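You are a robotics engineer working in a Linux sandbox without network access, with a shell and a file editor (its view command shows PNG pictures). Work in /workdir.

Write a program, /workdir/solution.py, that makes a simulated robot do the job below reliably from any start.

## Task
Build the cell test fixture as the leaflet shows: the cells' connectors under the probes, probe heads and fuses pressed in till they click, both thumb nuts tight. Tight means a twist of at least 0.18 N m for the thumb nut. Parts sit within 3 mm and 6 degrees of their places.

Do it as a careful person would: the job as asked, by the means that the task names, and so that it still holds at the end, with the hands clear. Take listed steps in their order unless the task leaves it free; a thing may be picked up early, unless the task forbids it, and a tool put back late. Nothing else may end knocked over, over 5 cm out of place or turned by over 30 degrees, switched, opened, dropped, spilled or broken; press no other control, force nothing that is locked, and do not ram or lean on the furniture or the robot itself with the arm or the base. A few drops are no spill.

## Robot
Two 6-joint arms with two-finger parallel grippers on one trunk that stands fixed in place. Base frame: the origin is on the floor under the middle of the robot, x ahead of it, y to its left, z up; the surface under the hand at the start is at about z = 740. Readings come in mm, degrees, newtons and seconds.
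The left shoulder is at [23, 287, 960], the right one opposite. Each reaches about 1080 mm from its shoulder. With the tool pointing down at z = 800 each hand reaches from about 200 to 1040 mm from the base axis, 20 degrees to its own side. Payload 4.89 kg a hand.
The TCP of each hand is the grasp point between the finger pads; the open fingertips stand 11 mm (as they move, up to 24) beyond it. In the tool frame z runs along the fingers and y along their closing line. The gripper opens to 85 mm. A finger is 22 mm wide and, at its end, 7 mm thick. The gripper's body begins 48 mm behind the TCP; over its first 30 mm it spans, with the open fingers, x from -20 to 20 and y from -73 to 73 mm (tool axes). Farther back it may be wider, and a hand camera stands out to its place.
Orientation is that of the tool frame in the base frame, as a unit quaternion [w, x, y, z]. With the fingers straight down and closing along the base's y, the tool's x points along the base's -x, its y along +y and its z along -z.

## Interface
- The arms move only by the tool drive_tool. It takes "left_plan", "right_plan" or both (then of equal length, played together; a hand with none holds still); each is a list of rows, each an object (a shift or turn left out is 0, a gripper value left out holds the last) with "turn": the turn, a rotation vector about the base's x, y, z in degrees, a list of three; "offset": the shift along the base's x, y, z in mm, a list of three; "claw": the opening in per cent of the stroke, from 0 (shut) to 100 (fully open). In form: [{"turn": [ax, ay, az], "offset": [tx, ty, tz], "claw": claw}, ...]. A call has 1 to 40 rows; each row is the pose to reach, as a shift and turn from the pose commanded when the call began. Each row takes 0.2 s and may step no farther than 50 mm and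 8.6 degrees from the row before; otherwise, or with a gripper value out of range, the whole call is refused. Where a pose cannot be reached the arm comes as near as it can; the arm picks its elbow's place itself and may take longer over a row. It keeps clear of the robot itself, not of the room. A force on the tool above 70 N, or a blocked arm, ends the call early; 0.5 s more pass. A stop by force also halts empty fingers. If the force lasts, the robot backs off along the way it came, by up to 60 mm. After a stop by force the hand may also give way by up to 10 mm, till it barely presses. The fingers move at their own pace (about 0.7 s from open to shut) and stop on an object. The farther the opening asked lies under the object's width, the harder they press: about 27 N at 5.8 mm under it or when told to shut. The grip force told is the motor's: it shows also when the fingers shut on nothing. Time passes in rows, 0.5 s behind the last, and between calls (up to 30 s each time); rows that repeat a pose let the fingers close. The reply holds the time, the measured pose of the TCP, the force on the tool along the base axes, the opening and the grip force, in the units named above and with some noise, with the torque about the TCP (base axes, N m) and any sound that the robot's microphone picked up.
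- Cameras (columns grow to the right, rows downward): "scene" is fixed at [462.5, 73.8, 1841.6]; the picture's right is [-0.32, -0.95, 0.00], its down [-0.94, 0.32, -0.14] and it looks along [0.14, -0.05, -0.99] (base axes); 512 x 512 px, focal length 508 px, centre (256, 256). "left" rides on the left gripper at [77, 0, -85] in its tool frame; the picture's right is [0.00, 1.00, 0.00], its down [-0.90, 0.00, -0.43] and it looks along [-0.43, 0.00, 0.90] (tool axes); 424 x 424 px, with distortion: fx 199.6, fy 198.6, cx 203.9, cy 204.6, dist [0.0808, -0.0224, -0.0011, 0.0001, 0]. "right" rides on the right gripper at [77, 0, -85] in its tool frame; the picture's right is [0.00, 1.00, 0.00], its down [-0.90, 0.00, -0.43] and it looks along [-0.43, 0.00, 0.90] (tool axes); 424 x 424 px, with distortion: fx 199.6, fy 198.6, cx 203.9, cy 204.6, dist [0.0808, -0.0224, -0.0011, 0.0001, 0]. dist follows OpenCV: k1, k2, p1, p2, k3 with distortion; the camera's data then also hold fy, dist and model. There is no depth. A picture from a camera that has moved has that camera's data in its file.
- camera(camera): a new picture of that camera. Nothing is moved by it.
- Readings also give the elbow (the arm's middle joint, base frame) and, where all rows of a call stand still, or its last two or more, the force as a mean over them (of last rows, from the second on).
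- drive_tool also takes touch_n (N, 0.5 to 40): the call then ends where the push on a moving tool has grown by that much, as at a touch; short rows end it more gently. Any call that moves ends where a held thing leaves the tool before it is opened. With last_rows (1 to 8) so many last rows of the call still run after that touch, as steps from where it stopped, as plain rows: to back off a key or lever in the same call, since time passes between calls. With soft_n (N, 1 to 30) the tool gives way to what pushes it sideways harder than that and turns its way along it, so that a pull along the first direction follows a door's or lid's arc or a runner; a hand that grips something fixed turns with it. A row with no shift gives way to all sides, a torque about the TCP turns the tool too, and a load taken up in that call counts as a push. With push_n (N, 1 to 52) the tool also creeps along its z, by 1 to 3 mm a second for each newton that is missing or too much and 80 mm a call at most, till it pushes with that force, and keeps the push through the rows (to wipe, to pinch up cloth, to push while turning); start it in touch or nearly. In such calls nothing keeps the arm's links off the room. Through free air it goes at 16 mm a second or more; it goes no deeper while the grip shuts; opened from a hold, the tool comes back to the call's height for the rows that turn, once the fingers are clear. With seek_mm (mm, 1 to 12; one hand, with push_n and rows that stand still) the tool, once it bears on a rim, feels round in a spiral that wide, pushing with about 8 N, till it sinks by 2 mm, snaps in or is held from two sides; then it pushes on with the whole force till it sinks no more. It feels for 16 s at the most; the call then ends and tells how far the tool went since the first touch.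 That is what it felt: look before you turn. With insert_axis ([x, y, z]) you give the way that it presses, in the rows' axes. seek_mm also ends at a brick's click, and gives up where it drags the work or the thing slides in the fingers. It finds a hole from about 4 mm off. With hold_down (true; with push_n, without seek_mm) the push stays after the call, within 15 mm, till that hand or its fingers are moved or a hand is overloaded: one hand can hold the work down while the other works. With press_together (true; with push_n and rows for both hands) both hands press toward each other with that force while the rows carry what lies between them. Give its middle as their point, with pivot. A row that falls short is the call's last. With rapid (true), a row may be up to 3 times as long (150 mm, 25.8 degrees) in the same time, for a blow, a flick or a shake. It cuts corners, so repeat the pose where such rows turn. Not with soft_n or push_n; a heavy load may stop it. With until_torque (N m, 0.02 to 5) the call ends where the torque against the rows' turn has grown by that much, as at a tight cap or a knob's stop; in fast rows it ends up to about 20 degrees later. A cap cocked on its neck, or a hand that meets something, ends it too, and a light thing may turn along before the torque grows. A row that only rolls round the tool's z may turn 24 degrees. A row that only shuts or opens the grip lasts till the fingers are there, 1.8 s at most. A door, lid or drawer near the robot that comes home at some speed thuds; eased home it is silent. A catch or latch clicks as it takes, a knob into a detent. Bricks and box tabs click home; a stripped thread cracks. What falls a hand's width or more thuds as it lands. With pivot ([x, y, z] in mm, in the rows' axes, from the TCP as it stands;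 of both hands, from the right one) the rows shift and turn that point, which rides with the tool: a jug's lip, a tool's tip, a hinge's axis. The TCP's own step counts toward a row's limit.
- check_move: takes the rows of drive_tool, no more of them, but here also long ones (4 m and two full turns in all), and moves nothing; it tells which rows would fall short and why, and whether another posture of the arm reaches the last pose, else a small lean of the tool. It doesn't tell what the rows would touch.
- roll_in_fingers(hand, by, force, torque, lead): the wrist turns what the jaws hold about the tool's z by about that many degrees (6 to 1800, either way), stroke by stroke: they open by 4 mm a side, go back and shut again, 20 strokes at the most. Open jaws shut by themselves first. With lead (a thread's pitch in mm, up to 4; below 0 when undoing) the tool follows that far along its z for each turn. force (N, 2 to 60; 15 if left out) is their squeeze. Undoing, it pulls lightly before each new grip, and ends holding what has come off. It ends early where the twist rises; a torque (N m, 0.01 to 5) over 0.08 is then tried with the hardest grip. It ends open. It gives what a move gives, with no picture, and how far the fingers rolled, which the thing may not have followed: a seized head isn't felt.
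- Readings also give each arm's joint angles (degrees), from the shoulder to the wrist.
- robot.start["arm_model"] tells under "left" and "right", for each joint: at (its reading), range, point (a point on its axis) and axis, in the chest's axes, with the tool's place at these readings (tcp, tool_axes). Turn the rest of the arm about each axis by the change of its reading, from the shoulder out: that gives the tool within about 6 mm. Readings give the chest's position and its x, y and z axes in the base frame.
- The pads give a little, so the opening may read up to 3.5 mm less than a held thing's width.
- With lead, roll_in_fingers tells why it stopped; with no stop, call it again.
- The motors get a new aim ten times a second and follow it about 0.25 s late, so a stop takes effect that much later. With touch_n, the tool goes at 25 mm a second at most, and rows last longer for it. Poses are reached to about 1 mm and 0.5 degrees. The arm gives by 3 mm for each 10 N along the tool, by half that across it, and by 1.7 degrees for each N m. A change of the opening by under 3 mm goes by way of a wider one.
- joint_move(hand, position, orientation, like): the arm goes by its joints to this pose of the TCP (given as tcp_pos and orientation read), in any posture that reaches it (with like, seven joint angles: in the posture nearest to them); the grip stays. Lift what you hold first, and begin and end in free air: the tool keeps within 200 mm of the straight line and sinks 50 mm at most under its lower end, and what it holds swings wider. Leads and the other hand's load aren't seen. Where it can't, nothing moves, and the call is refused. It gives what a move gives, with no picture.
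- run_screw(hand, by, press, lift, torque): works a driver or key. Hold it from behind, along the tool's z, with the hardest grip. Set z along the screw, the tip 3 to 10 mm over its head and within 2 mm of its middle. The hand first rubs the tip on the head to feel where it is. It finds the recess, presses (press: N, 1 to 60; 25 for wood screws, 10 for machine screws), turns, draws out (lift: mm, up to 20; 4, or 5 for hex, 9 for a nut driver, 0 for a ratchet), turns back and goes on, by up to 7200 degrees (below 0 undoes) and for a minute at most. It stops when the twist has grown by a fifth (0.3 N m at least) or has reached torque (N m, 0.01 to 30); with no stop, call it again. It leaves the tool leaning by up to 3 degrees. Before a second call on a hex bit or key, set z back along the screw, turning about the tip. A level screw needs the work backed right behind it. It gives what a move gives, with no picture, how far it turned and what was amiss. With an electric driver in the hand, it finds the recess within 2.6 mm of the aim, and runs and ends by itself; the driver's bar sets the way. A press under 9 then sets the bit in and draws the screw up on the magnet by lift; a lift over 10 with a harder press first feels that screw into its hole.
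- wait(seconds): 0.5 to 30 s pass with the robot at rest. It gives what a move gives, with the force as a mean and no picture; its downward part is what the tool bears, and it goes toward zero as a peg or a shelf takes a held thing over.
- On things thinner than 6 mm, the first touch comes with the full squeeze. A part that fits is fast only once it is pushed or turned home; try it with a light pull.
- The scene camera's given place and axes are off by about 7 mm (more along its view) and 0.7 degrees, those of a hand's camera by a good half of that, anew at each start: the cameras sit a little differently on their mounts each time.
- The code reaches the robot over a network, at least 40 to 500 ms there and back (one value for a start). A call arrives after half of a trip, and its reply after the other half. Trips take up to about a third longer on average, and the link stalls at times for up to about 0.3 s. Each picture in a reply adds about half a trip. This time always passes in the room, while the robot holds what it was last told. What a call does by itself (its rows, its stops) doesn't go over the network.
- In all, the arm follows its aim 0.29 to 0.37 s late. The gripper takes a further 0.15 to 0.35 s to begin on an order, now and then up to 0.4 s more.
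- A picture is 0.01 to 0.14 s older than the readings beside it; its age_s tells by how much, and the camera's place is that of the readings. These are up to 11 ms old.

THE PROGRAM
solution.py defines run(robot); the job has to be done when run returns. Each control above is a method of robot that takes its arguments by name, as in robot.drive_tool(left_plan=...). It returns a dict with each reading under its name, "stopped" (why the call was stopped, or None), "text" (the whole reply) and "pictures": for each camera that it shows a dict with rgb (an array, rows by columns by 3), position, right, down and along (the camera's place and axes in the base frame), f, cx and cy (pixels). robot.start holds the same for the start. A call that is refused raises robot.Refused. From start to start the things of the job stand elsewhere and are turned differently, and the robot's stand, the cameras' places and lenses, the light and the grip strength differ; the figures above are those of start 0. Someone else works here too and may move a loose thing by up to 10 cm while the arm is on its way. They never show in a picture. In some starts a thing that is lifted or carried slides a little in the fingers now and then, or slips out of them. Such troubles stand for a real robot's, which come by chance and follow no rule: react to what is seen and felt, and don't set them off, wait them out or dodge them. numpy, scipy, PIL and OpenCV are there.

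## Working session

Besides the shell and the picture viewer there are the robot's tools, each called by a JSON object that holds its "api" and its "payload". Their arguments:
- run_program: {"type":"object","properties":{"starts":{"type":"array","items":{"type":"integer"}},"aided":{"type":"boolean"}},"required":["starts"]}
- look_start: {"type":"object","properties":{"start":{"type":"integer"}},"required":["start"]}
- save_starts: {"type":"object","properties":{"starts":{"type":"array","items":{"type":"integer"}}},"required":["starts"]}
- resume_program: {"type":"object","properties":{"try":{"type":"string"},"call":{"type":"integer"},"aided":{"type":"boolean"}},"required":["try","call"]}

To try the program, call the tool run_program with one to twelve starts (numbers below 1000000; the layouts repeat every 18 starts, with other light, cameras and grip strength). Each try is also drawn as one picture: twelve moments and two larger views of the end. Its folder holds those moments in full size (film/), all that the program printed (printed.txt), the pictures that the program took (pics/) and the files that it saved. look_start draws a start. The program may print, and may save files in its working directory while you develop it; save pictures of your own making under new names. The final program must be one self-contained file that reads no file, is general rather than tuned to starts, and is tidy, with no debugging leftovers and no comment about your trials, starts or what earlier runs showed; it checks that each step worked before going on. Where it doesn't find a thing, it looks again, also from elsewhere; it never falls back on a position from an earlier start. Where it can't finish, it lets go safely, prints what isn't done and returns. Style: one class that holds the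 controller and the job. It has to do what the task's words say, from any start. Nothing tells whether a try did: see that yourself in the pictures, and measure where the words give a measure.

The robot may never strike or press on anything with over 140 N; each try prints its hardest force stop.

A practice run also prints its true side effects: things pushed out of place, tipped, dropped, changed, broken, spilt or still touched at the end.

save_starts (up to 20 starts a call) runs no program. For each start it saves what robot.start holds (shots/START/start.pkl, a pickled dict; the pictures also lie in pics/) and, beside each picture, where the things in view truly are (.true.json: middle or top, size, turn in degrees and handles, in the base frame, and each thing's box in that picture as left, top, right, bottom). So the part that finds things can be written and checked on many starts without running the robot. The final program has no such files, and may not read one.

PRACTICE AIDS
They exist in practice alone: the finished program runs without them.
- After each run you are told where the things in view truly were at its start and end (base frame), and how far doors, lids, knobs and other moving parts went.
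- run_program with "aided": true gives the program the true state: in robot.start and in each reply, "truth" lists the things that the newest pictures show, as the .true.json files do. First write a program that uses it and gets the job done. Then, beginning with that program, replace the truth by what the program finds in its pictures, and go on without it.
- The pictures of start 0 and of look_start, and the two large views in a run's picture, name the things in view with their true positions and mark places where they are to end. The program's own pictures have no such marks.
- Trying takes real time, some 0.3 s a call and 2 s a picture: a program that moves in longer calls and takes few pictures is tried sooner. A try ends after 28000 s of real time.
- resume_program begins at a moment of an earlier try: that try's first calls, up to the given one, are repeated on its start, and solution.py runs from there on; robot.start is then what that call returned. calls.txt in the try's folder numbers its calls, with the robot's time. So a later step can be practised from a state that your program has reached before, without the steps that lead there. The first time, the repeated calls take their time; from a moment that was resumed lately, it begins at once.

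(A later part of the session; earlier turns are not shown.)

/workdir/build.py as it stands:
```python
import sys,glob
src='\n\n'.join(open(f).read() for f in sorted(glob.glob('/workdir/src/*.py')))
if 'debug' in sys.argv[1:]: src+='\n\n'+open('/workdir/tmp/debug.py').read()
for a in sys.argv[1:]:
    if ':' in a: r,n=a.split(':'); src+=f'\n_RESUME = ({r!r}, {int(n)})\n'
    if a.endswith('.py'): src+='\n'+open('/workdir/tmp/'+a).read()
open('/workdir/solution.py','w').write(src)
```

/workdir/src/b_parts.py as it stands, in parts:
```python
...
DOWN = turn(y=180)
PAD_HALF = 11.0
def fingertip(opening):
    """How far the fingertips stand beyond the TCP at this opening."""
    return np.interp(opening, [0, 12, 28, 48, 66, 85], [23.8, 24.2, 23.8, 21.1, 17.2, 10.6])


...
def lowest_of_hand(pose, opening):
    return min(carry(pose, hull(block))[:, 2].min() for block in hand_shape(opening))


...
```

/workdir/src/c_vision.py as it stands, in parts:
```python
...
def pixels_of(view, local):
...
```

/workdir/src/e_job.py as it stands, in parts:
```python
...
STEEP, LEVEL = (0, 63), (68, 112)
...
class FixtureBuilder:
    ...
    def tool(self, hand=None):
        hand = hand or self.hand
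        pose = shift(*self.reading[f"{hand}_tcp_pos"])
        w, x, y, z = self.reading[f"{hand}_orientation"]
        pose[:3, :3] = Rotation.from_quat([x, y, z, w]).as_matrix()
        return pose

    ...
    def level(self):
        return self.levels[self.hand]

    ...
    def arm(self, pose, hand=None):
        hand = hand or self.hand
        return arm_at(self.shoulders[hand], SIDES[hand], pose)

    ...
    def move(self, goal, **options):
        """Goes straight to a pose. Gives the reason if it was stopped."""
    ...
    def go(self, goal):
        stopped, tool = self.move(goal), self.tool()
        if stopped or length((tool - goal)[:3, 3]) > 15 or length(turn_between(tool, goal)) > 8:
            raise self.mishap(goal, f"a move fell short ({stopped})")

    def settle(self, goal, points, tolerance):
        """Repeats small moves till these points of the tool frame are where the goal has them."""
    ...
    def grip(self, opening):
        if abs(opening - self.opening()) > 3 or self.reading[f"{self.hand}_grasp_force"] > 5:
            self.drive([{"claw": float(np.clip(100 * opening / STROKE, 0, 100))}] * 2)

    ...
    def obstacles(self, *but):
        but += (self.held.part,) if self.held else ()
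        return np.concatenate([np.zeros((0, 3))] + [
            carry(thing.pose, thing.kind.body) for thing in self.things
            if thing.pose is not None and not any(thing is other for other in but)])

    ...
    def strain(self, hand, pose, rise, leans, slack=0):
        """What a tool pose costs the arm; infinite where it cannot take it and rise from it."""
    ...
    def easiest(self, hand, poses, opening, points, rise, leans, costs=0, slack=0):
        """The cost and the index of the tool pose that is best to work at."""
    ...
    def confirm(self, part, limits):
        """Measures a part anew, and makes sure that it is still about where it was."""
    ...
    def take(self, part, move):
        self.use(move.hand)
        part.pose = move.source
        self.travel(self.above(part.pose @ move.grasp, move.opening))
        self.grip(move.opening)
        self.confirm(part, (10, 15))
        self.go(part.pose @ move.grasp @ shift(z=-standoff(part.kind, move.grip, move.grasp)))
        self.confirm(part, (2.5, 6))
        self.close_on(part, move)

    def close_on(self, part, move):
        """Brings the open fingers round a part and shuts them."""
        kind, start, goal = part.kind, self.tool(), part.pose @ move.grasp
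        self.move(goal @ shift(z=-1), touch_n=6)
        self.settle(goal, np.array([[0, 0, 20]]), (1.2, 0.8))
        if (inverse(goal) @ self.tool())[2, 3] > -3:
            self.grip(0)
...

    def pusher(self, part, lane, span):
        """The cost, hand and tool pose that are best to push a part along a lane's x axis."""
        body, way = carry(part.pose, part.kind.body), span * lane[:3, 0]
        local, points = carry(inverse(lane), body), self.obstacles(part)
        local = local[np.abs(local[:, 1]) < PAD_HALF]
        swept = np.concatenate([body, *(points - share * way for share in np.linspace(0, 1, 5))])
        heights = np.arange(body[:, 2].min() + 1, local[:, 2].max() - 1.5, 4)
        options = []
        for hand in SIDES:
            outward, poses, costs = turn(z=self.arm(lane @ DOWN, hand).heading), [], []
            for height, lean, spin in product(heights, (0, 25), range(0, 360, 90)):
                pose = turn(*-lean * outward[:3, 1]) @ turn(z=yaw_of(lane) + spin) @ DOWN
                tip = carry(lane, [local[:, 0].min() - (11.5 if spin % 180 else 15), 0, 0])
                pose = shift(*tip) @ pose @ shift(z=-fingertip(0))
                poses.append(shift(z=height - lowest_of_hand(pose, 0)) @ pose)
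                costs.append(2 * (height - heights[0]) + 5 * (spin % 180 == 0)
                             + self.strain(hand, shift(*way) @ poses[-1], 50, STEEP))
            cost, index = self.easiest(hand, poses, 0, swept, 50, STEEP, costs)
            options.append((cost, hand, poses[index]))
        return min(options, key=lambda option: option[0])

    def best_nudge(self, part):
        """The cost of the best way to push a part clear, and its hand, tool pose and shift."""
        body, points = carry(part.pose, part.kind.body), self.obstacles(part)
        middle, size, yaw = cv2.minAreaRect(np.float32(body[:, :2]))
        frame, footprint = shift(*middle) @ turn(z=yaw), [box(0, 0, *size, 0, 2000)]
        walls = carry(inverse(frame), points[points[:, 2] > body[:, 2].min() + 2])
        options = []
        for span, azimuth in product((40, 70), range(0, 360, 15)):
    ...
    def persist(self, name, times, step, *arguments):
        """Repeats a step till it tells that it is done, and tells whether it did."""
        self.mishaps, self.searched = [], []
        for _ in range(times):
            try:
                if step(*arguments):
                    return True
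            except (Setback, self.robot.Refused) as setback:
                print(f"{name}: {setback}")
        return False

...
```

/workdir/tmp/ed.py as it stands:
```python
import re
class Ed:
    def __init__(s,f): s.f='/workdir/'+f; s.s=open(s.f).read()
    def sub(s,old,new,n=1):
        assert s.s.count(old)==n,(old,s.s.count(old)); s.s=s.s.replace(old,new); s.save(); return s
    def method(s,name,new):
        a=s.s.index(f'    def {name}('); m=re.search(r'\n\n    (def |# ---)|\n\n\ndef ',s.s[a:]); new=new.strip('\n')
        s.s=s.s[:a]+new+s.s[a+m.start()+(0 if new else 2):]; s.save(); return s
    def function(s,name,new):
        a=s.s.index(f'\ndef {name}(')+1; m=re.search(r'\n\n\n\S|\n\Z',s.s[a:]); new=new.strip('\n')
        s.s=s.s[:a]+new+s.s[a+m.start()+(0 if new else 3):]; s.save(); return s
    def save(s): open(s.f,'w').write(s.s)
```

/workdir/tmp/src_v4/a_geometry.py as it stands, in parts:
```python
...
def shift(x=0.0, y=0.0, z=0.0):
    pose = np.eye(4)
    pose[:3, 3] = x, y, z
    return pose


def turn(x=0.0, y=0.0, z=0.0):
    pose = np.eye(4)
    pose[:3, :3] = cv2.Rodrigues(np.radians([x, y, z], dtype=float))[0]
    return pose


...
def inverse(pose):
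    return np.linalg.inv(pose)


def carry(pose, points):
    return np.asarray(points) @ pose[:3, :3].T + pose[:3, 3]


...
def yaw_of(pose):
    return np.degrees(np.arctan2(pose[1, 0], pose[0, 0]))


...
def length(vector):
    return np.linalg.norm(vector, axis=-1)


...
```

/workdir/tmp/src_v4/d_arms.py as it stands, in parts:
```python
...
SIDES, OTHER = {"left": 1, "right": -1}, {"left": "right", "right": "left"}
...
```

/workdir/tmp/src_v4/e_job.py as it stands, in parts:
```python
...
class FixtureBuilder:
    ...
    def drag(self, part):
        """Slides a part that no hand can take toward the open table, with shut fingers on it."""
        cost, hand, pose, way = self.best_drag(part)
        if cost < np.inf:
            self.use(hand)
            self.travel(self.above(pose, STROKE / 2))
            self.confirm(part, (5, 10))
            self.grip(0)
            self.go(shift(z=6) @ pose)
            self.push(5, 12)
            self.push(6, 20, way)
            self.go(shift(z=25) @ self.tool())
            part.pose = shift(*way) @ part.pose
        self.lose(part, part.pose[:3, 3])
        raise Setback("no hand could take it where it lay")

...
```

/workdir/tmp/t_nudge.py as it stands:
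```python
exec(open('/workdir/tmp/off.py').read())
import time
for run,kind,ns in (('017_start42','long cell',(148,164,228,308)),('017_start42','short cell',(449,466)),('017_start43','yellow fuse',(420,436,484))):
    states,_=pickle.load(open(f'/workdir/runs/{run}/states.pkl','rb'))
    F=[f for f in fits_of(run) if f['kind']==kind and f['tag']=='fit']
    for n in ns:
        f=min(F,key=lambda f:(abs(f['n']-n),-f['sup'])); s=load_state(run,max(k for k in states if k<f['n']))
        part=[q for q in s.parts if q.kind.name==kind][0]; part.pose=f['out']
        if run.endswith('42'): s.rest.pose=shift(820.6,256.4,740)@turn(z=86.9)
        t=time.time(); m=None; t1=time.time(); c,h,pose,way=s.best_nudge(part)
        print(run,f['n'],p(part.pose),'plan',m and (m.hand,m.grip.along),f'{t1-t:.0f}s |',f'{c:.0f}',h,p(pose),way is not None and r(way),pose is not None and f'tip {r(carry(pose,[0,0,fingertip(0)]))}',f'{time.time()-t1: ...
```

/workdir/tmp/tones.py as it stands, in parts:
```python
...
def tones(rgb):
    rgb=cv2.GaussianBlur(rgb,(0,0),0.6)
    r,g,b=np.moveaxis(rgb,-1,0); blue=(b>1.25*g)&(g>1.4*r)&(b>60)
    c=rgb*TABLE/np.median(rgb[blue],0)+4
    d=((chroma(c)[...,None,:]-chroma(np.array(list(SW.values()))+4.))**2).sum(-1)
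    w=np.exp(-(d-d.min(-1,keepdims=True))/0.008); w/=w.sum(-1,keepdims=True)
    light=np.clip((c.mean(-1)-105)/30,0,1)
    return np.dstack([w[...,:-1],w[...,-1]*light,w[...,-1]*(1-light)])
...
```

```bash
cd /workdir && grep -nE "DRAG|^!!|touch_n': (4|8)|fit long|fit short|LOCATE" runs/019_start42/log.txt | cut -c1-220 | head -90
```

```text
8:  LOCATE True (824.2,314.3,751.6 y-2.7 t26.3) err 0.2,0.4,-0.2 yaw 0.3 tilt 24
10:  DRAG 197 left (822.8,286.5,780.1 y177.3 t180.0) [ 1.9134538  39.95420747  0.        ] 18s
13:    fit long cell v148 (824.7,314.4,750.7 y-3.0 t26.3) sup 0.95 d -0.5,0.1,0.9 rot -0.0,0.0,0.3 err 0.7,0.5,-1.1 yaw -0.0 tilt 24
15:  #150 l driv n2 1.0,0.5,-24.7 {'touch_n': 4} -> 823.6,286.3,780.3 F -0.9,-0.4,-1.5 T 0.06,0.04,0.00 w 0.1 18.9 
16:  #151 l driv n3 1.5,40.1,-0.6 {'touch_n': 8} -> 826.0,325.7,779.3 F -0.4,-0.5,0.0 T -0.01,0.00,0.00 w 0.1 18.7 
19:!! long cell: no hand could take it where it lay
28:  LOCATE True (825.0,326.9,744.7 y-1.9 t4.5) err 0.1,-0.3,1.2 yaw 1.1 tilt 0
30:  DRAG 109 left (770.2,328.5,767.6 y-91.9 t180.0) [69.96274859 -2.28337668  0.        ] 9s
33:    fit long cell v164 (824.7,326.6,745.0 y-0.4 t4.5) sup 0.74 d 0.3,0.3,-0.2 rot -0.0,-0.0,-1.5 err -0.2,-0.6,1.4 yaw 2.6 tilt 0
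35:    fit long cell v164 (824.6,327.1,744.3 y-3.7 t4.5) sup 0.88 d 0.1,-0.1,0.4 rot 13.5,-2.1,176.3 err -0.5,0.3,0.8 yaw -0.7 tilt 0
36:!! long cell: it is not quite where it was
39:  DRAG 109 left (879.3,323.8,770.9 y-93.7 t180.0) [-69.85370529   4.5232574    0.        ] 10s
41:    fit long cell v166 (825.0,327.2,744.4 y-2.9 t4.5) sup 0.79 d -0.1,-0.4,-0.1 rot -0.0,-0.0,-0.8 err -0.1,0.4,0.9 yaw 0.1 tilt 0
43:  #168 l driv n2 -1.6,-0.2,-34.1 {'touch_n': 4} -> 878.3,323.5,770.9 F -0.4,0.5,-0.5 T 0.02,-0.01,-0.02 w 0.0 18.5 
44:  #169 l driv n3 -69.4,4.7,-0.5 {'touch_n': 8} -> 833.6,325.4,772.3 F -2.0,-0.2,5.4 T -0.01,0.05,0.01 w 0.0 13.5 stopped in row 2 (left hand): the force on the tool changed by as much as was asked; the commanded pose 
47:!! long cell: no hand could take it where it lay
57:  LOCATE True (821.0,327.5,744.4 y-2.4 t0.0) err 0.0,-0.5,0.9 yaw 0.6 tilt 0
59:  DRAG 104 left (875.8,325.3,769.2 y87.6 t180.0) [-69.93909663   2.91937708   0.        ] 5s
63:    fit long cell v184 (821.6,325.2,744.0 y-2.6 t0.0) sup 0.78 d -2.3,0.7,0.4 rot 0.0,0.0,0.2 err 0.6,-2.8,0.5 yaw 0.4 tilt 0
65:  #186 l driv n2 1.1,-0.8,-35.0 {'touch_n': 4} -> 877.4,324.3,770.4 F -0.1,0.5,-0.5 T 0.03,-0.01,0.01 w 0.0 18.4 
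67:  #188 l driv n3 -70.0,3.2,-0.2 {'touch_n': 8} -> 836.9,327.4,772.3 F -2.8,0.7,4.9 T 0.01,0.06,-0.01 w 0.0 14.6 stopped in row 2 (left hand): the force on the tool changed by as much as was asked; the commanded pose n
70:!! long cell: no hand could take it where it lay
79:  LOCATE True (820.5,327.5,744.6 y-2.3 t0.0) err -0.5,-0.5,1.1 yaw 0.7 tilt 0
81:  DRAG 150 left (755.6,329.2,770.8 y-91.8 t155.0) [69.94477487 -2.78001234  0.        ] 6s
83:    fit long cell v200 (820.4,327.4,744.5 y-2.3 t0.0) sup 0.98 d 0.2,0.1,0.1 rot 0.0,0.0,0.0 err -0.6,-0.6,1.0 yaw 0.7 tilt 0
85:  #202 l driv n3 0.0,0.4,-54.4 {'touch_n': 4} -> 756.1,327.8,771.0 F 0.8,-0.4,0.3 T 0.00,-0.03,0.02 w 0.0 18.2 
86:  #203 l driv n3 69.7,-2.1,-0.6 {'touch_n': 8} -> 774.3,326.9,772.2 F 1.2,-0.4,2.1 T 0.00,-0.07,-0.02 w 0.0 18.5 stopped in row 1 (left hand): the force on the tool changed by as much as was asked; the commanded pose 
89:!! long cell: no hand could take it where it lay
100:  LOCATE True (824.1,326.7,745.7 y-1.7 t3.6) err 0.2,-1.2,2.2 yaw 1.3 tilt 0
102:  DRAG 152 left (755.7,328.0,775.0 y177.8 t155.0) [69.96758776 -2.1299444   0.        ] 11s
105:    fit long cell v218 (824.5,326.7,745.7 y-2.1 t3.6) sup 0.81 d -0.4,0.1,0.3 rot 0.1,-0.0,0.3 err 0.6,-1.2,2.1 yaw 0.9 tilt 0
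107:  #220 l driv n2 0.6,-0.5,-35.5 {'touch_n': 4} -> 755.5,326.5,775.8 F 0.1,-0.4,0.1 T -0.02,-0.01,-0.03 w 0.0 18.7 
109:  #222 l driv n3 69.5,-1.9,0.0 {'touch_n': 8} -> 820.3,325.3,774.8 F -0.6,0.3,0.4 T 0.00,0.03,0.01 w 0.0 18.9 stopped in row 3 (left hand): the force on the tool changed by as much as was asked; the commanded pose no
112:!! long cell: no hand could take it where it lay
121:  LOCATE True (823.9,326.8,744.4 y-1.8 t0.0) err -0.1,-1.2,0.8 yaw 1.2 tilt 0
123:  DRAG 154 left (759.1,328.0,770.5 y88.6 t155.0) [69.96515924 -2.20827827  0.        ] 6s
126:    fit long cell v235 (823.3,330.4,744.5 y-3.5 t0.0) sup 0.81 d 3.6,-0.7,-0.3 rot -0.1,-0.7,1.5 err -0.7,2.4,0.9 yaw -0.5 tilt 0
127:!! long cell: it is not quite where it was
130:  DRAG 94 left (881.6,310.9,769.3 y161.5 t180.0) [-66.39282015  22.18092497   0.        ] 5s
132:    fit long cell v237 (824.1,327.8,744.0 y-3.5 t0.0) sup 0.82 d -1.6,-2.3,0.5 rot -0.0,-0.0,-0.0 err 0.1,-0.2,0.4 yaw -0.5 tilt 0
133:!! long cell: it is not quite where it was
136:  DRAG 153 left (868.8,323.9,770.2 y87.2 t155.0) [-69.87304506   4.21397364   0.        ] 6s
138:    fit long cell v239 (823.7,325.3,744.0 y-2.8 t0.0) sup 0.78 d -2.5,-0.2,-0.3 rot 0.0,0.3,-0.6 err -0.3,-2.7,0.4 yaw 0.2 tilt 0
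139:!! long cell: it is not quite where it was
142:  DRAG 156 left (868.4,322.1,770.2 y87.7 t155.0) [-69.91700126   3.40777566   0.        ] 6s
144:    fit long cell v241 (823.7,325.3,744.2 y-2.7 t0.0) sup 0.80 d 0.1,0.1,-0.2 rot 0.0,0.0,-0.1 err -0.3,-2.7,0.6 yaw 0.3 tilt 0
146:  #243 l driv n3 -0.3,0.1,-55.1 {'touch_n': 4} -> 867.3,322.1,772.3 F -0.3,0.6,0.5 T 0.02,-0.04,0.03 w 0.0 16.2 
150:  #247 l driv n3 -70.0,3.3,-0.4 {'touch_n': 8} -> 806.0,323.9,772.4 F -0.1,-0.4,1.3 T -0.01,0.03,0.01 w 0.0 16.5 stopped in row 3 (left hand): the force on the tool changed by as much as was asked; the commanded pose
153:!! long cell: no hand could take it where it lay
163:  LOCATE True (823.0,327.2,744.8 y-2.1 t1.3) err 0.0,-0.9,1.3 yaw 0.9 tilt 0
165:  DRAG 185 left (877.8,325.1,768.9 y-92.1 t180.0) [-69.95364317   2.54711735   0.        ] 7s
168:    fit long cell v261 (823.3,327.0,744.0 y-2.0 t1.3) sup 0.84 d 0.2,-0.3,0.8 rot 0.0,-0.0,-0.1 err 0.3,-1.1,0.4 yaw 1.0 tilt 0
170:  #263 l driv n2 -0.5,0.0,-36.5 {'touch_n': 4} -> 877.0,325.1,770.4 F 0.8,0.2,0.5 T 0.04,0.00,0.00 w 0.0 18.9 
172:  #265 l driv n3 -70.0,2.6,-0.5 {'touch_n': 8} -> 853.2,325.1,772.3 F 0.1,-0.8,1.8 T -0.01,-0.02,-0.01 w 0.0 18.3 stopped in row 1 (left hand): the force on the tool changed by as much as was asked; the commanded pos
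175:!! long cell: no hand could take it where it lay
185:  LOCATE True (822.2,327.0,744.5 y-1.9 t0.0) err -0.8,-1.0,1.0 yaw 1.1 tilt 0
187:  DRAG 185 left (877.0,325.2,769.3 y88.1 t180.0) [-69.9600413    2.36487239   0.        ] 6s
191:    fit long cell v280 (823.0,325.2,744.1 y-2.3 t0.0) sup 0.87 d -1.7,0.9,0.4 rot 0.0,-0.0,0.4 err -0.0,-2.8,0.5 yaw 0.7 tilt 0
193:  #282 l driv n2 0.3,-0.3,-35.6 {'touch_n': 4} -> 878.1,322.8,768.8 F -0.1,0.5,-0.3 T 0.02,0.05,0.00 w 0.1 13.8 
197:  #286 l driv n3 -70.0,2.2,-0.5 {'touch_n': 8} -> 850.5,327.0,772.2 F -1.8,1.5,3.6 T 0.03,0.05,0.01 w 0.1 13.6 stopped in row 1 (left hand): the force on the tool changed by as much as was asked; the commanded pose n
200:!! long cell: no hand could take it where it lay
209:  LOCATE True (821.4,326.6,745.5 y-2.3 t0.0) err -0.6,-1.4,1.9 yaw 0.7 tilt 0
211:  DRAG 185 left (879.7,324.3,770.3 y177.7 t180.0) [-69.94289529   2.82690624   0.        ] 6s
214:    fit long cell v299 (822.0,327.6,744.3 y-3.0 t0.0) sup 0.96 d -0.6,1.0,1.2 rot 0.0,-0.0,0.7 err 0.0,-0.4,0.7 yaw 0.0 tilt 0
216:  #301 l driv n2 -0.9,0.2,-34.6 {'touch_n': 4} -> 880.7,326.0,770.6 F 0.1,-0.5,-0.2 T -0.03,-0.04,-0.03 w 0.2 18.0 
218:  #303 l driv n3 -70.3,3.0,-0.1 {'touch_n': 8} -> 808.9,327.3,772.6 F 2.6,0.9,4.8 T 0.05,0.00,-0.02 w 0.2 13.0 
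221:!! long cell: no hand could take it where it lay
230:  LOCATE True (805.4,328.5,744.1 y-2.1 t0.0) err -0.6,-0.5,0.5 yaw -0.1 tilt 0
232:  DRAG 103 left (745.4,314.7,768.9 y-167.1 t180.0) [68.23089347 15.63794027  0.        ] 7s
235:    fit long cell v316 (805.7,328.3,743.9 y-1.6 t0.0) sup 0.92 d -0.2,-0.2,0.2 rot 0.0,-0.0,-0.5 err -0.3,-0.7,0.3 yaw 0.4 tilt 0
237:  #318 l driv n2 1.1,0.1,-36.1 {'touch_n': 4} -> 744.4,313.5,767.3 F 1.9,0.5,-0.3 T 0.06,-0.01,-0.01 w 0.1 13.1 
239:  #320 l driv n3 68.2,15.9,0.2 {'touch_n': 8} -> 812.0,330.5,769.6 F -0.4,0.4,0.9 T 0.02,0.00,-0.01 w 0.1 13.6 
242:!! long cell: no hand could take it where it lay
251:  LOCATE True (864.3,349.4,742.9 y11.9 t6.9) err 0.3,-0.3,0.4 yaw -0.1 tilt 6
256:    fit long cell v334 (864.8,349.8,742.4 y11.8 t6.9) sup 0.97 d -0.3,0.3,0.7 rot 0.0,0.0,0.1 err 0.8,0.1,-0.2 yaw -0.2 tilt 6
258:    fit long cell v336 (865.4,349.9,742.3 y11.8 t6.9) sup 0.91 d -0.5,0.0,0.3 rot 0.0,0.0,0.0 err 1.4,0.2,-0.3 yaw -0.2 tilt 6
281:    fit long cell v355 (564.3,-12.0,766.6 y-177.6 t0.0) sup 0.87 d 0.3,-0.3,0.3 rot -0.2,-0.0,-0.4 err -0.7,0.0,0.1 yaw 0.4 tilt 0
288:    fit short cell v360 (817.9,211.9,753.4 y-3.0 t0.0) sup 0.98 d -0.5,-0.1,0.6 rot 0.0,0.0,0.6 err -0.1,-0.1,-0.1 yaw 0.0 tilt 0
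290:    fit short cell v362 (818.1,211.7,753.4 y-3.0 t0.0) sup 0.98 d -0.2,-0.1,0.0 rot 0.0,0.0,-0.0 err 0.1,-0.3,-0.1 yaw 0.0 tilt 0
311:    fit short cell v379 (547.9,55.2,767.5 y-178.6 t0.0) sup 0.94 d 0.8,-0.3,-0.2 rot -0.0,0.0,0.5 err -0.1,0.2,1.0 yaw -0.6 tilt 0
315:!! The fixture is built.
```

```bash
cd /workdir && cat > tmp/e1.py <<'EOF'
exec(open('/workdir/tmp/ed.py').read())
e=Ed('src/e_job.py')
e.method('pusher','''
    def pusher(self, part, lane, span):
        """The cost, hand and tool pose that are best to push a part along a lane's x axis.

        The fingertips are rounded and ride over a flank unless they meet it low down.
        """
        body, way = carry(part.pose, part.kind.body), span * lane[:3, 0]
        local, points = carry(inverse(lane), body), self.obstacles(part)
        local = local[np.abs(local[:, 1]) < PAD_HALF]
        rear = local[:, 0].min()
        top = local[local[:, 0] < rear + 4, 2].max()
        swept = np.concatenate([body, *(points - share * way for share in np.linspace(0, 1, 5))])
        heights = np.arange(max(self.level() + 0.3, body[:, 2].min() - 4), top - 1)[:20]
        options = []
        for hand in SIDES:
            outward, poses, costs = turn(z=self.arm(lane @ DOWN, hand).heading), [], []
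            for lean, spin in product((0, 25), range(0, 360, 90)):
                pose = turn(*-lean * outward[:3, 1]) @ turn(z=yaw_of(lane) + spin) @ DOWN
                tip = carry(lane, [rear - (11.5 if spin % 180 else 15), 0, 0])
                pose = shift(*tip) @ pose @ shift(z=-fingertip(0))
                pose = shift(z=-lowest_of_hand(pose, 0)) @ pose
                cost = self.strain(hand, shift(*way[:2], top) @ pose, 50, STEEP)
                poses += [shift(z=height) @ pose for height in heights]
                costs += [cost + 400 / (top - height) for height in heights]
            cost, index = self.easiest(hand, poses, 0, swept, 50, STEEP, costs, -1.2)
            options.append((cost, hand, poses[index]))
        return min(options, key=lambda option: option[0])
''')
e.sub('''            self.confirm(part, (2.5, 6))
            self.grip(0)
            self.mishaps.append(pose)
            if not self.move(shift(z=1) @ pose, touch_n=4):
                self.settle(pose, np.array([[0, 0, 20]]), (1.5, 0.6))
                self.move(shift(*way) @ pose, touch_n=8)
                self.go(shift(*-4 * way / length(way)) @ self.tool())
            self.go(shift(z=30) @ self.tool())
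''','''            self.confirm(part, (5, 10))
            self.grip(0)
            self.mishaps.append(pose)
            if not self.move(shift(z=1) @ pose, touch_n=4):
                self.settle(pose, np.array([[0, 0, 20]]), (1.5, 0.4))
                self.move(shift(*way) @ pose, touch_n=8)
            self.go(shift(*-4 * way[:2] / length(way), 30) @ self.tool())
''')
EOF
python3 tmp/e1.py && sed -i 's/heights = np.arange(max(self.level() + 0.3, body\[:, 2\].min() - 4), top - 1)\[:20\]/heights = np.arange(self.level() + 0.3, max(top - 1, self.level() + 1))/' src/e_job.py && python3 build.py && cat tmp/off.py | head -40 && time python3 tmp/t_nudge.py
```

```text
"""Offline helpers: load the sources and a saved state."""
import glob,pickle,sys,os,json
exec('\n\n'.join(open(f).read() for f in sorted(glob.glob('/workdir/src/*.py'))))
def load_state(run,n):
    states,views=pickle.load(open(f'/workdir/runs/{run}/states.pkl','rb')); st=states[n]
    start=pickle.load(open('/workdir/shots/0/start.pkl','rb'))
    s=FixtureBuilder(SimpleNamespace(start=start))
    for k in ('aims','mounts','levels','hand','outline','shoulders'): setattr(s,k,st[k])
    for t,d in zip(s.things,st['things']): vars(t).update(d)
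    s.views=[SimpleNamespace(**dict(views[n],rgb=views[n]['rgb'],tones=tones_of(views[n]['rgb'].astype(np.float32)),blockers=[([Block(*b) for b in B],P) for B,P in views[n]['blockers']])) for n in st['views']]
    return s
def r(v,n=1): return ','.join(f'{x:.{n}f}' for x in np.ravel(v))
def p(q): return 'None' if q is None else f'({r(q[:3,3])} y{yaw_of(q):.1f} t{tilt_of(q[:3,2]):.1f})'
NAMES={'base':'fixture base','long nest':'long cell nest','short nest':'short cell nest','long cell':'long reference cell','short cell':'short reference cell','sleeve':'spacer sleeve','bar':'probe bar','bush':'clamp bush','red fuse':'red fuse plug','yellow fuse':'yellow fuse plug'}
_START=pickle.load(open('/workdir/shots/0/start.pkl','rb'))
def case_list(pattern='013_*'):
    out=[]
    for f in sorted(glob.glob(f'/workdir/runs/{pattern}/cases.pkl')):
        seen=set()
        for c in pickle.load(open(f,'rb')):
            if c['part'] is None: continue
            c['name']=f.split('/')[-2].replace('_start','s')+f"#{c['n']}"; c['again']=c['part'] in seen; seen.add(c['part']); out.append(c)
    return out
def open_case(c):
    s=FixtureBuilder(SimpleNamespace(start=_START)); s.outline=c['outline']; s.levels=dict.fromkeys(SIDES,c['level'])
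    for t,d in zip(s.things,c['things']): vars(t).update(d)
    views=[SimpleNamespace(**dict(v,rgb=v['rgb'],tones=tones_of(v['rgb'].astype(np.float32)),blockers=[([Block(*b) for b in B],P) for B,P in v['blockers']])) for v in c['views']]
    part=s.things[c['part']]; s.hand=views[0].hand
    cand=[t for T in c['truth'] for t in T if t['name']==NAMES.get(part.kind.name,part.kind.name)]
    others=[carry(t.pose,[0,0,t.kind.height/2]) for t in s.parts if t.kind is part.kind and t is not part and t.pose is not None]
    cand=[t for t in cand if all(length(o-t['centre'])>8 for o in others)]
    true=min(cand,key=lambda t:length(t['centre'][:2]-c['place'][:2]),default=None)
    return s,part,views,true
def crop(view,point,size=150,zoom=1,draw=None):
    im=view.rgb.astype(np.uint8)[...,::-1].copy(); u=project(view,np.array(point,float))
    k=zoom; M=np.array([[k,0,size*k/2-u[0]*k],[0,k,size*k/2-u[1]*k]]); im=cv2.warpAffine(im,M,(int(size*k),)*2,flags=cv2.INTER_CUBIC)
    if draw is not None:
        for q in project(view,draw): cv2.circle(im,tuple(np.round((q*k+M[:,2])*16).astype(int)),6,(255,0,255),-1,cv2.LINE_AA,4)
    return im
def sheet(ims,k,f='/workdir/tmp/a.png'):
017_start42 148 (824.7,314.2,750.6 y-2.9 t26.3) plan None 0s | 233 left (823.3,286.4,778.2 y177.1 t180.0) 2.0,39.9,0.0 tip 823.3,286.4,754.4 59s
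017_start42 164 (824.4,328.9,743.8 y-3.7 t0.8) plan None 0s | 172 left (766.1,332.7,768.2 y176.3 t180.0) 69.9,-4.6,0.0 tip 766.1,332.7,744.4 30s
017_start42 228 (825.6,334.2,743.7 y-3.1 t0.0) plan None 0s | 147 left (765.3,321.6,768.2 y-168.1 t180.0) 68.5,14.4,0.0 tip 765.3,321.6,744.4 29s
017_start42 308 (827.0,337.8,743.6 y-3.6 t0.0) plan None 0s | 146 left (766.6,325.6,768.2 y-168.6 t180.0) 68.6,13.9,0.0 tip 766.6,325.6,744.4 30s
017_start42 449 (817.7,198.2,751.3 y-3.2 t25.7) plan None 0s | 228 left (819.3,226.4,779.2 y176.8 t180.0) -2.3,-39.9,0.0 tip 819.3,226.4,755.4 99s
017_start42 465 (800.1,182.3,743.7 y-4.6 t0.0) plan None 0s | 151 left (759.9,210.1,768.2 y145.4 t180.0) 32.9,-22.7,0.0 tip 759.9,210.1,744.4 33s
017_start43 420 (654.0,-205.8,747.3 y48.1 t90.0) plan None 0s | 150 right (637.7,-221.1,770.2 y168.1 t180.0) 14.5,68.5,0.0 tip 637.7,-221.1,746.4 57s
017_start43 436 (653.3,-205.6,749.0 y-133.5 t97.9) plan None 0s | 176 left (635.7,-224.0,771.2 y76.5 t180.0) 16.3,68.1,0.0 tip 635.7,-224.0,747.4 57s
017_start43 484 (647.1,-203.3,746.4 y-153.2 t90.0) plan None 0s | 245 right (638.9,-218.1,764.2 y176.8 t180.0) 3.9,69.9,0.0 tip 638.9,-218.1,740.4 66s
real	8m6.280s
user	8m0.663s
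sys	0m2.732s
```

```bash
cd /workdir && python3 build.py debug 017_start42:138 cells_only.py && tail -5 solution.py
```

```text
_RESUME = ('017_start42', 138)

_load0 = _load
def _load(s):
    _load0(s); del s.parts[4:]
```

{"api": "resume_program", "payload": {"try": "017_start42", "call": 138, "aided": true}}

```text
start 42: the program ran to its end; ended at 701 s after 114 calls; force stops 0; side effects: none; picture: runs/020_start42/film.png
truly, at the start (base frame, mm): fixture base middle [573.0, 33.0, 776.0], turned 92.0 degrees; long cell nest middle [567.0, 316.0, 747.0], turned -4.0 degrees; long reference cell middle [822.0, 298.0, 756.0], turned -3.0 degrees; short cell nest middle [612.0, 199.0, 747.0], turned 6.0 degrees; short reference cell middle [817.0, 212.0, 756.0], turned -3.0 degrees; probe bar middle [840.0, 12.0, 749.0], turned -90.0 degrees; spacer sleeve middle [651.0, -149.0, 753.0], turned 142.0 degrees; clamp bush middle [800.0, -340.0, 745.0], turned -166.0 degrees; spacer sleeve middle [776.0, -257.0, 753.0], turned 165.0 degrees; clamp bush middle [794.0, -155.0, 745.0], turned -139.0 degrees; thumb nut middle [764.0, -447.0, 750.0], turned 143.0 degrees; probe head middle [775.0, 56.0, 759.0], turned -129.0 degrees; thumb nut middle [754.0, -105.0, 750.0], turned 8.0 degrees; probe head middle [689.0, 29.0, 759.0], turned -25.0 degrees; red fuse plug middle [832.0, -392.0, 755.0], turned -166.0 degrees; yellow fuse plug middle [579.0, -135.0, 755.0], turned 10.0 degrees
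truly, at the end (base frame, mm): fixture base middle [573.0, 33.0, 776.0], turned 92.0 degrees; long cell nest middle [565.0, -12.0, 765.0], turned -88.0 degrees; long reference cell middle [566.0, -13.0, 769.0], turned -178.0 degrees; short cell nest middle [548.0, 55.0, 765.0], turned 92.0 degrees; short reference cell middle [548.0, 54.0, 769.0], turned -178.0 degrees; probe bar middle [840.0, 12.0, 749.0], turned -90.0 degrees; spacer sleeve middle [651.0, -149.0, 753.0], turned 142.0 degrees; clamp bush middle [800.0, -340.0, 745.0], turned -166.0 degrees; spacer sleeve middle [776.0, -257.0, 753.0], turned 165.0 degrees; clamp bush middle [794.0, -155.0, 745.0], turned -139.0 degrees; thumb nut middle [764.0, -447.0, 750.0], turned 143.0 degrees; probe head middle [775.0, 56.0, 759.0], turned -129.0 degrees; thumb nut middle [754.0, -105.0, 750.0], turned 8.0 degrees; probe head middle [689.0, 29.0, 759.0], turned -25.0 degrees; red fuse plug middle [832.0, -392.0, 755.0], turned -166.0 degrees; yellow fuse plug middle [579.0, -135.0, 755.0], turned 10.0 degrees
The fixture is built.
```

```bash
cd /workdir && grep -nE "DRAG|^!!|touch_n': (4|8)|LOCATE|PLAN" runs/020_start42/log.txt | cut -c1-200 | head -40; python3 build.py debug 017_start43:410
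```

```text
8:  LOCATE True (824.2,314.3,751.4 y-2.8 t26.5) err 0.2,0.4,-0.4 yaw 0.2 tilt 24
9:  PLAN none
10:  DRAG 226 left (822.8,286.5,779.2 y177.2 t180.0) [ 1.95153509 39.95236552  0.        ] 34s
15:  #150 l driv n2 1.1,0.5,-25.5 {'touch_n': 4} -> 823.1,286.5,779.2 F 1.4,0.9,-0.1 T 0.02,0.00,0.00 w 0.2 18.5 
16:  #151 l driv n3 1.8,40.0,-0.5 {'touch_n': 8} -> 826.0,326.2,778.8 F -0.3,-0.1,0.1 T 0.00,-0.02,-0.04 w 0.2 18.5 
18:!! long cell: no hand could take it where it lay
27:  LOCATE True (825.2,324.9,743.3 y-1.1 t0.0) err 0.2,-3.1,-0.2 yaw 0.9 tilt 0
28:  PLAN none
29:  DRAG 221 left (770.4,326.0,768.2 y-91.1 t180.0) [69.98761131 -1.31691405  0.        ] 19s
34:  #165 l driv n2 -0.1,-1.9,-36.8 {'touch_n': 4} -> 773.4,327.0,770.8 F 0.0,-1.0,0.2 T -0.01,-0.01,0.00 w 0.0 19.1 
37:  #168 l driv n3 70.1,-0.9,0.4 {'touch_n': 8} -> 771.4,325.3,768.0 F 2.1,-0.8,3.0 T -0.02,-0.03,0.02 w 0.0 18.1 stopped in row 1 (left hand): the force on the tool changed by as much as was asked; 
39:!! long cell: no hand could take it where it lay
49:  LOCATE True (827.3,327.4,744.0 y-0.4 t0.0) err -0.7,-0.6,0.4 yaw 1.6 tilt 0
50:  PLAN none
51:  DRAG 203 left (772.5,327.8,768.2 y89.6 t180.0) [69.99801269 -0.52746469  0.        ] 23s
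59:  #184 l driv n2 0.0,1.0,-36.0 {'touch_n': 4} -> 771.8,329.6,769.4 F -0.8,-0.8,-0.4 T 0.01,0.00,0.01 w 0.0 18.8 
62:  #187 l driv n3 69.5,-0.8,-0.1 {'touch_n': 8} -> 841.1,326.7,768.1 F 0.2,0.6,0.6 T 0.02,0.03,-0.01 w 0.0 18.8 
64:!! long cell: no hand could take it where it lay
73:  LOCATE True (891.1,327.7,742.5 y0.1 t3.6) err 0.2,-0.3,-0.0 yaw 0.1 tilt 4
74:  PLAN left (90, 37.0, 1.6, 0, -0.6) open 14 lean 20/16 from (891.1,327.7,742.5 y0.1 t3.6) 0s
102:!! long cell: it may not sit right
110:  LOCATE True (565.5,-12.9,766.5 y-177.9 t0.0) err -0.5,0.1,-0.1 yaw 0.1 tilt 0
112:  PLAN left (90, 37.9, 1.6, 0, -0.6) open 14 lean 0/0 from (817.4,212.0,754.0 y-2.4 t0.0) 0s
142:!! The fixture is built.
```

{"api": "resume_program", "payload": {"try": "017_start43", "call": 410, "aided": true}}

```text
start 43: the program ran to its end; ended at 1369 s after 115 calls; force stops 0; side effects: none; picture: runs/021_start43/film.png
truly, at the start (base frame, mm): fixture base middle [564.0, 70.0, 776.0], turned -178.0 degrees; long cell nest middle [631.0, 402.0, 747.0], turned -149.0 degrees; long reference cell middle [758.0, 349.0, 756.0], turned -3.0 degrees; short cell nest middle [469.0, 227.0, 747.0], turned -165.0 degrees; short reference cell middle [754.0, 264.0, 756.0], turned -3.0 degrees; probe bar middle [755.0, -53.0, 749.0], turned -97.0 degrees; spacer sleeve middle [757.0, 84.0, 753.0], turned -19.0 degrees; clamp bush middle [655.0, -178.0, 745.0], turned 115.0 degrees; spacer sleeve middle [681.0, -91.0, 753.0], turned 118.0 degrees; clamp bush middle [935.0, -298.0, 745.0], turned 62.0 degrees; thumb nut middle [825.0, -287.0, 750.0], turned 15.0 degrees; probe head middle [791.0, -417.0, 759.0], turned -126.0 degrees; thumb nut middle [681.0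, -38.0, 750.0], turned -160.0 degrees; probe head middle [748.0, -203.0, 759.0], turned -157.0 degrees; red fuse plug middle [700.0, 45.0, 755.0], turned -72.0 degrees; yellow fuse plug middle [737.0, -366.0, 755.0], turned 66.0 degrees
truly, at the end (base frame, mm): fixture base middle [563.0, 70.0, 776.0], turned -178.0 degrees; long cell nest middle [609.0, 62.0, 765.0], turned -178.0 degrees; long reference cell middle [609.0, 63.0, 769.0], turned -88.0 degrees; short cell nest middle [542.0, 44.0, 765.0], turned -177.0 degrees; short reference cell middle [541.0, 45.0, 769.0], turned -88.0 degrees; probe bar middle [565.0, 28.0, 793.0], turned 2.0 degrees; spacer sleeve middle [475.0, 24.0, 771.0], turned 39.0 degrees; thumb nut middle [475.0, 24.0, 814.0], turned 58.0 degrees; probe head middle [531.0, 26.0, 791.0], turned -178.0 degrees; thumb nut middle [655.0, 31.0, 814.0], turned 152.0 degrees; probe head middle [599.0, 29.0, 791.0], turned -178.0 degrees; red fuse plug middle [522.0, 113.0, 776.0], turned 2.0 degrees; yellow fuse plug middle [479.0, 111.0, 776.0], turned -177.0 degrees; parts holder middle [600.0, -235.0, 753.0], turned -90.0 degrees
The fixture is built.
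```

```bash
cd /workdir && grep -nE "DRAG|^!!|touch_n': (4|8)|LOCATE|PLAN|PLACE|LEFT" runs/021_start43/log.txt | cut -c1-220 | head -40; sed -n 88,104p runs/020_start42/log.txt | cut -c1-220
```

```text
8:  LOCATE True (655.5,-205.5,746.8 y-133.1 t90.0) err 1.8,0.5,0.8 yaw -0.1 tilt 90
9:  PLAN none
10:  DRAG 134 right (639.0,-220.5,770.2 y166.9 t180.0) [15.81495004 68.19008253  0.        ] 54s
15:  #422 r driv n2 -0.1,0.3,-34.1 {'touch_n': 4} -> 638.1,-220.5,771.6 F 0.4,0.0,-0.1 T 0.04,-0.04,0.00 w 0.1 21.5 
17:  #424 r driv n3 15.7,68.1,-0.3 {'touch_n': 8} -> 653.9,-152.8,771.7 F 0.5,1.1,-0.4 T -0.01,0.00,-0.01 w 0.1 20.9 
19:!! yellow fuse: no hand could take it where it lay
28:  LOCATE True (668.8,-136.0,746.8 y77.9 t90.0) err 0.4,0.0,0.8 yaw 0.9 tilt 90
29:  PLAN right (0, 26.2, 21.4, 0, 13.9) open 14 lean 90/0 from (668.8,-136.0,746.8 y77.9 t90.0) 6s
41:  PLACE table (507.9,-69.2,745.9 y-102.6 t90.0) 6s
43:!! yellow fuse: it slipped out of the fingers
52:  LOCATE True (669.5,-136.5,746.7 y-102.1 t90.0) err 1.1,-0.4,0.7 yaw 0.9 tilt 90
53:  PLAN right (0, 26.2, 21.4, 0, 13.9) open 14 lean 90/0 from (669.5,-136.5,746.7 y-102.1 t90.0) 5s
63:  PLACE table (507.9,-69.3,745.9 y77.6 t90.0) 5s
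72:  LEFT 0.6
76:  PLAN right (0, 26.2, 21.4, 0, 13.9) open 14 lean 50/40 from (507.9,-69.3,745.9 y77.6 t90.0) 1s
87:  PLACE parts holder (-25.0,0.0,14.0 y180.0 t0.0) 1s
97:  LEFT -0.7
101:  PLAN right (90, 12.3, 21.4, 0, 13.9) open 14 lean 0/0 from (599.2,-210.7,754.4 y90.8 t0.0) 0s
108:!! yellow fuse: it is not quite where it was
110:  PLAN right (90, 12.3, 21.4, 0, 13.9) open 14 lean 0/0 from (599.1,-210.9,754.2 y90.3 t0.0) 0s
120:  PLACE base (82.0,-44.5,21.0 y180.0 t0.0) 0s
136:  LEFT -0.3
142:!! The fixture is built.
  #209 l driv n23 -245.1,-257.1,-0.9  -> 643.3,70.4,820.6 F -1.0,0.5,-0.3 T 0.02,0.04,0.02 w 37.1 22.8 
  #210 l driv n8 -78.0,-81.8,-0.3  -> 567.9,-11.9,821.5 F -0.3,0.0,0.5 T 0.01,0.00,-0.01 w 37.1 22.7 
    HOLD long cell v211 (564.3,-12.0,797.0 y-177.8 t0.4) sup 0.94 d 0.0,-0.0,-0.0 rot 0.0,-0.0,-0.0 err -1.7,-1.0,-0.5 yaw 0.2 tilt 1
    fit base v211 (572.1,32.5,740.3 y91.8 t0.0) sup 0.94 d -0.6,0.9,0.2 rot 0.0,0.0,0.0 err -0.9,-0.5,0.3 yaw -0.2 tilt 0
  #212 l driv n2 -0.5,-0.8,-15.0  -> 566.9,-11.2,806.7 F 0.2,-0.7,-1.2 T 0.00,-0.01,0.01 w 37.1 22.8 
    HOLD long cell v213 (563.6,-11.2,782.2 y-178.2 t0.4) sup 0.92 d 0.0,-0.0,-0.0 rot 0.0,-0.0,-0.0 err -1.5,-0.2,-1.4 yaw -0.2 tilt 1
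    fit base v213 (572.2,33.1,740.2 y91.9 t0.0) sup 0.94 d 0.1,-0.6,0.1 rot -0.0,-0.0,-0.0 err -0.8,0.1,0.2 yaw -0.1 tilt 0
  #214 l driv n2 0.4,-0.1,-4.6 {'touch_n': 6} -> 566.9,-12.3,802.1 F -0.8,-0.5,-0.7 T 0.03,0.01,-0.01 w 37.1 22.5 
  #215 l driv n2 0.4,0.1,-2.3 {'touch_n': 6} -> 567.6,-12.4,799.6 F -0.5,0.5,-0.3 T 0.04,-0.01,-0.02 w 37.1 22.6 
  #216 l driv n12 0.0,0.0,0.0 {'push_n': 5} -> 567.4,-12.6,792.2 F -1.2,0.8,4.8 T 0.07,0.03,-0.02 w 37.1 22.6 
  LEFT 0.5
  #217 l driv n2 claw53  -> 567.3,-12.6,792.2 F 0.5,0.6,1.0 T 0.00,0.00,-0.01 w 45.1 0.0 
  #218 l driv n2 8.0,0.3,24.3  -> 575.1,-12.2,815.4 F 0.0,0.3,0.0 T 0.04,-0.04,-0.01 w 45.1 0.0 
    fit long cell v219 (560.4,-12.9,766.6 y-178.0 t0.0) sup 0.85 d -3.3,0.6,1.9 rot -0.0,0.0,-0.1 err -5.6,0.1,0.0 yaw -0.0 tilt 0
!! long cell: it may not sit right
== long cell at #219 t=605.4 cpu 190
  #220 l driv n2 claw100  -> 575.0,-12.2,815.5 F -0.5,-0.2,-0.6 T 0.00,0.03,-0.04 w 85.3 0.0 
```

```bash
cd /workdir && cp -r src tmp/src_v5 && python3 build.py && awk 'length > 100 {print FILENAME": "FNR": "length": "$0}' src/*.py; python3 - <<'EOF'
import ast,re,collections
src=open('/workdir/solution.py').read()
t=ast.parse(src)
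words=collections.Counter(re.findall(r'[A-Za-z_][A-Za-z_0-9]*',src))
for n in ast.walk(t):
    if isinstance(n,(ast.FunctionDef,ast.ClassDef)) and words[n.name]<2: print('unused def',n.name)
    if isinstance(n,ast.Name) and isinstance(n.ctx,ast.Store) and words[n.id]<2: print('unused name',n.id)
    if isinstance(n,ast.Attribute) and isinstance(n.ctx,ast.Store) and words[n.attr]<2: print('unused attr',n.attr)
    if isinstance(n,ast.FunctionDef):
        loads={m.id for m in ast.walk(n) if isinstance(m,ast.Name) and isinstance(m.ctx,ast.Load)}
        for m in ast.walk(n):
            if isinstance(m,ast.Name) and isinstance(m.ctx,ast.Store) and m.id not in loads and m.id!='_': print('unused local',n.name,m.id)
        for a in n.args.args:
            if a.arg not in loads and a.arg!='self': print('unused arg',n.name,a.arg)
    if isinstance(n,(ast.Import,ast.ImportFrom)):
        for a in n.names:
            if words[a.asname or a.name]<2: print('unused import',a.name)
EOF
```

```text
src/a_geometry.py: 101: 101:     """Patches all over a shape's surface: their middles, their areas as normals, and their tones."""
src/c_vision.py: 9: 101: LOOKALIKES = {"brass": ("yellow",), "yellow": ("brass",), "foil": ("dark",), "dark": ("foil", "gap"),
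src/c_vision.py: 329: 101:             pixels = pixels_of(view, np.swapaxes(local[:, :3, :3] @ points + local[:, :3, 3:], 1, 2))
src/c_vision.py: 331: 103:             total[first:first + 200] += (facing * values[layers, rows.T, columns.T].clip(least)).sum(1)
src/e_job.py: 379: 101:         """Measures a thing anew, round where it was. Gives by how much it has shifted and turned."""
src/e_job.py: 405: 101:         """Looks for a thing near a point from three sides, however it lies. Tells if it is there."""
src/e_job.py: 738: 102:         """Brings the held part just over a place. Gives the tool's pose for the part to sit there."""
unused def run
unused def __init__
```

```bash
cd /workdir && cat > tmp/e2.py <<'EOF'
exec(open('/workdir/tmp/ed.py').read())
Ed('src/a_geometry.py').sub('their middles, their areas as normals, and their tones.','their middles, their areas as normals, their tones.')
e=Ed('src/c_vision.py')
e.sub('''LOOKALIKES = {"brass": ("yellow",), "yellow": ("brass",), "foil": ("dark",), "dark": ("foil", "gap"),
              "white": ("label",), "label": ("white",)}''','''LOOKALIKES = {"brass": ("yellow",), "yellow": ("brass",), "foil": ("dark",),
              "dark": ("foil", "gap"), "white": ("label",), "label": ("white",)}''')
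e.sub('''            pixels = pixels_of(view, np.swapaxes(local[:, :3, :3] @ points + local[:, :3, 3:], 1, 2))
            columns, rows = np.clip(pixels + 1.5, 0, values.shape[1] - 1).astype(int).T
            total[first:first + 200] += (facing * values[layers, rows.T, columns.T].clip(least)).sum(1)
''','''            spots = np.swapaxes(local[:, :3, :3] @ points + local[:, :3, 3:], 1, 2)
            pixels = np.clip(pixels_of(view, spots) + 1.5, 0, values.shape[1] - 1).astype(int)
            votes = values[layers, pixels[..., 1], pixels[..., 0]].clip(least)
            total[first:first + 200] += (facing * votes).sum(1)
''')
e=Ed('src/e_job.py')
e.sub('Gives by how much it has shifted and turned.','Gives how far it has shifted and turned.')
e.sub('however it lies. Tells if it is there.','however it lies. Tells if found.')
e.sub("Gives the tool's pose for the part to sit there.","Gives the tool pose for it to sit there.")
e.sub('except (Setback, self.robot.Refused) as setback:','except (Setback, self.robot.Refused, ValueError) as setback:')
EOF
python3 tmp/e2.py && python3 build.py && awk 'length > 100 {print FILENAME": "FNR": "length": "$0}' src/*.py; cat tmp/t_loc.py | head -30
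```

```text
exec(open('/workdir/tmp/off.py').read())
import time
src=open('/workdir/tmp/t_plan.py').read(); exec(src[src.index('def chain_of'):src.index('def flat_views')]); exec(src[src.index('def flat_views'):src.index("if __name__")])
pat=os.environ.get('PAT','013_*'); C=case_list(pat); ids=[int(a) for a in sys.argv[1:]] or range(len(C)); os.makedirs('/workdir/tmp/loc',exist_ok=True)
for i in ids:
    if i>=len(C): break
    c=C[i]; s,part,views,true=open_case(c); kind=part.kind; t0=time.time(); f=f'/workdir/tmp/loc/{c["name"]}.pkl'; known=s.blockers(part); place=s.on_table(c['place'])
    if os.environ.get('PLAN'): pose=pickle.load(open(f,'rb'))
    else:
        pose=recognise(kind,views,known,place,170,[search(kind,np.eye(4),views,known,place,170,s.outline)[1],s.base.pose@part.seat]); pickle.dump(pose,open(f,'wb'))
    if pose is None or true is None: print(i,kind.name,'t',true and true['tilt'],'NONE' if pose is None else 'no truth',f'{time.time()-t0:.0f}s BAD'); continue
    m=fit(kind,pose,views,known,[0]*6,(1.5,))
    d=length(carry(pose,[0,0,kind.height/2])-true['centre']); t=tilt_of(pose[:3,2]); dt=abs(t-true['tilt'])
    if kind.reversible: dt=min(dt,abs(180-t-true['tilt']))
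    dy=wrapped((yaw_of(pose)-true['yaw'])*360/kind.symmetry)*kind.symmetry/360 if kind.symmetry and not 45<t<135 else 0
    bad='BAD' if d>2.6 or dt>4 or abs(dy)>5 else ''
    if os.environ.get('PLAN'):
        flat_views(s); part.pose=pose; low=carry(pose,kind.body)[:,2].min()-s.level()
        print(i,kind.name,f't{t:.0f} low{low:.0f}',chain_of(s,part),bad,flush=True)
    else: print(i,kind.name,'t',true['tilt'],f'| sup {m.support:.2f} n {m.count} d {d:.1f} t{t:.0f} dy {dy:.0f} | {time.time()-t0:.0f}s',bad,flush=True)
```

```bash
cd /workdir && PAT='017_start43' timeout 300 python3 tmp/t_loc.py 0 1; python3 build.py debug && tail -3 solution.py
```

```text
0 yellow fuse t 90 | sup 0.93 n 76 d 1.9 t90 dy 0 | 15s 
1 yellow fuse t 90 | sup 0.88 n 176 d 1.5 t98 dy 0 | 11s BAD
    if 'truth' in robot.start or _RESUME: _pk.dump(robot.camera(camera='scene').get('truth', []), open('end.pkl', 'wb'))
    _log(f'END calls {_R.n} cpu {_tm.process_time() - t:.0f}')
    _pk.dump(_FITS, open('fits.pkl', 'wb')); _pk.dump((_STATES, _VIEWS), open('states.pkl', 'wb')); _pk.dump(_CASES, open('cases.pkl', 'wb'))
```

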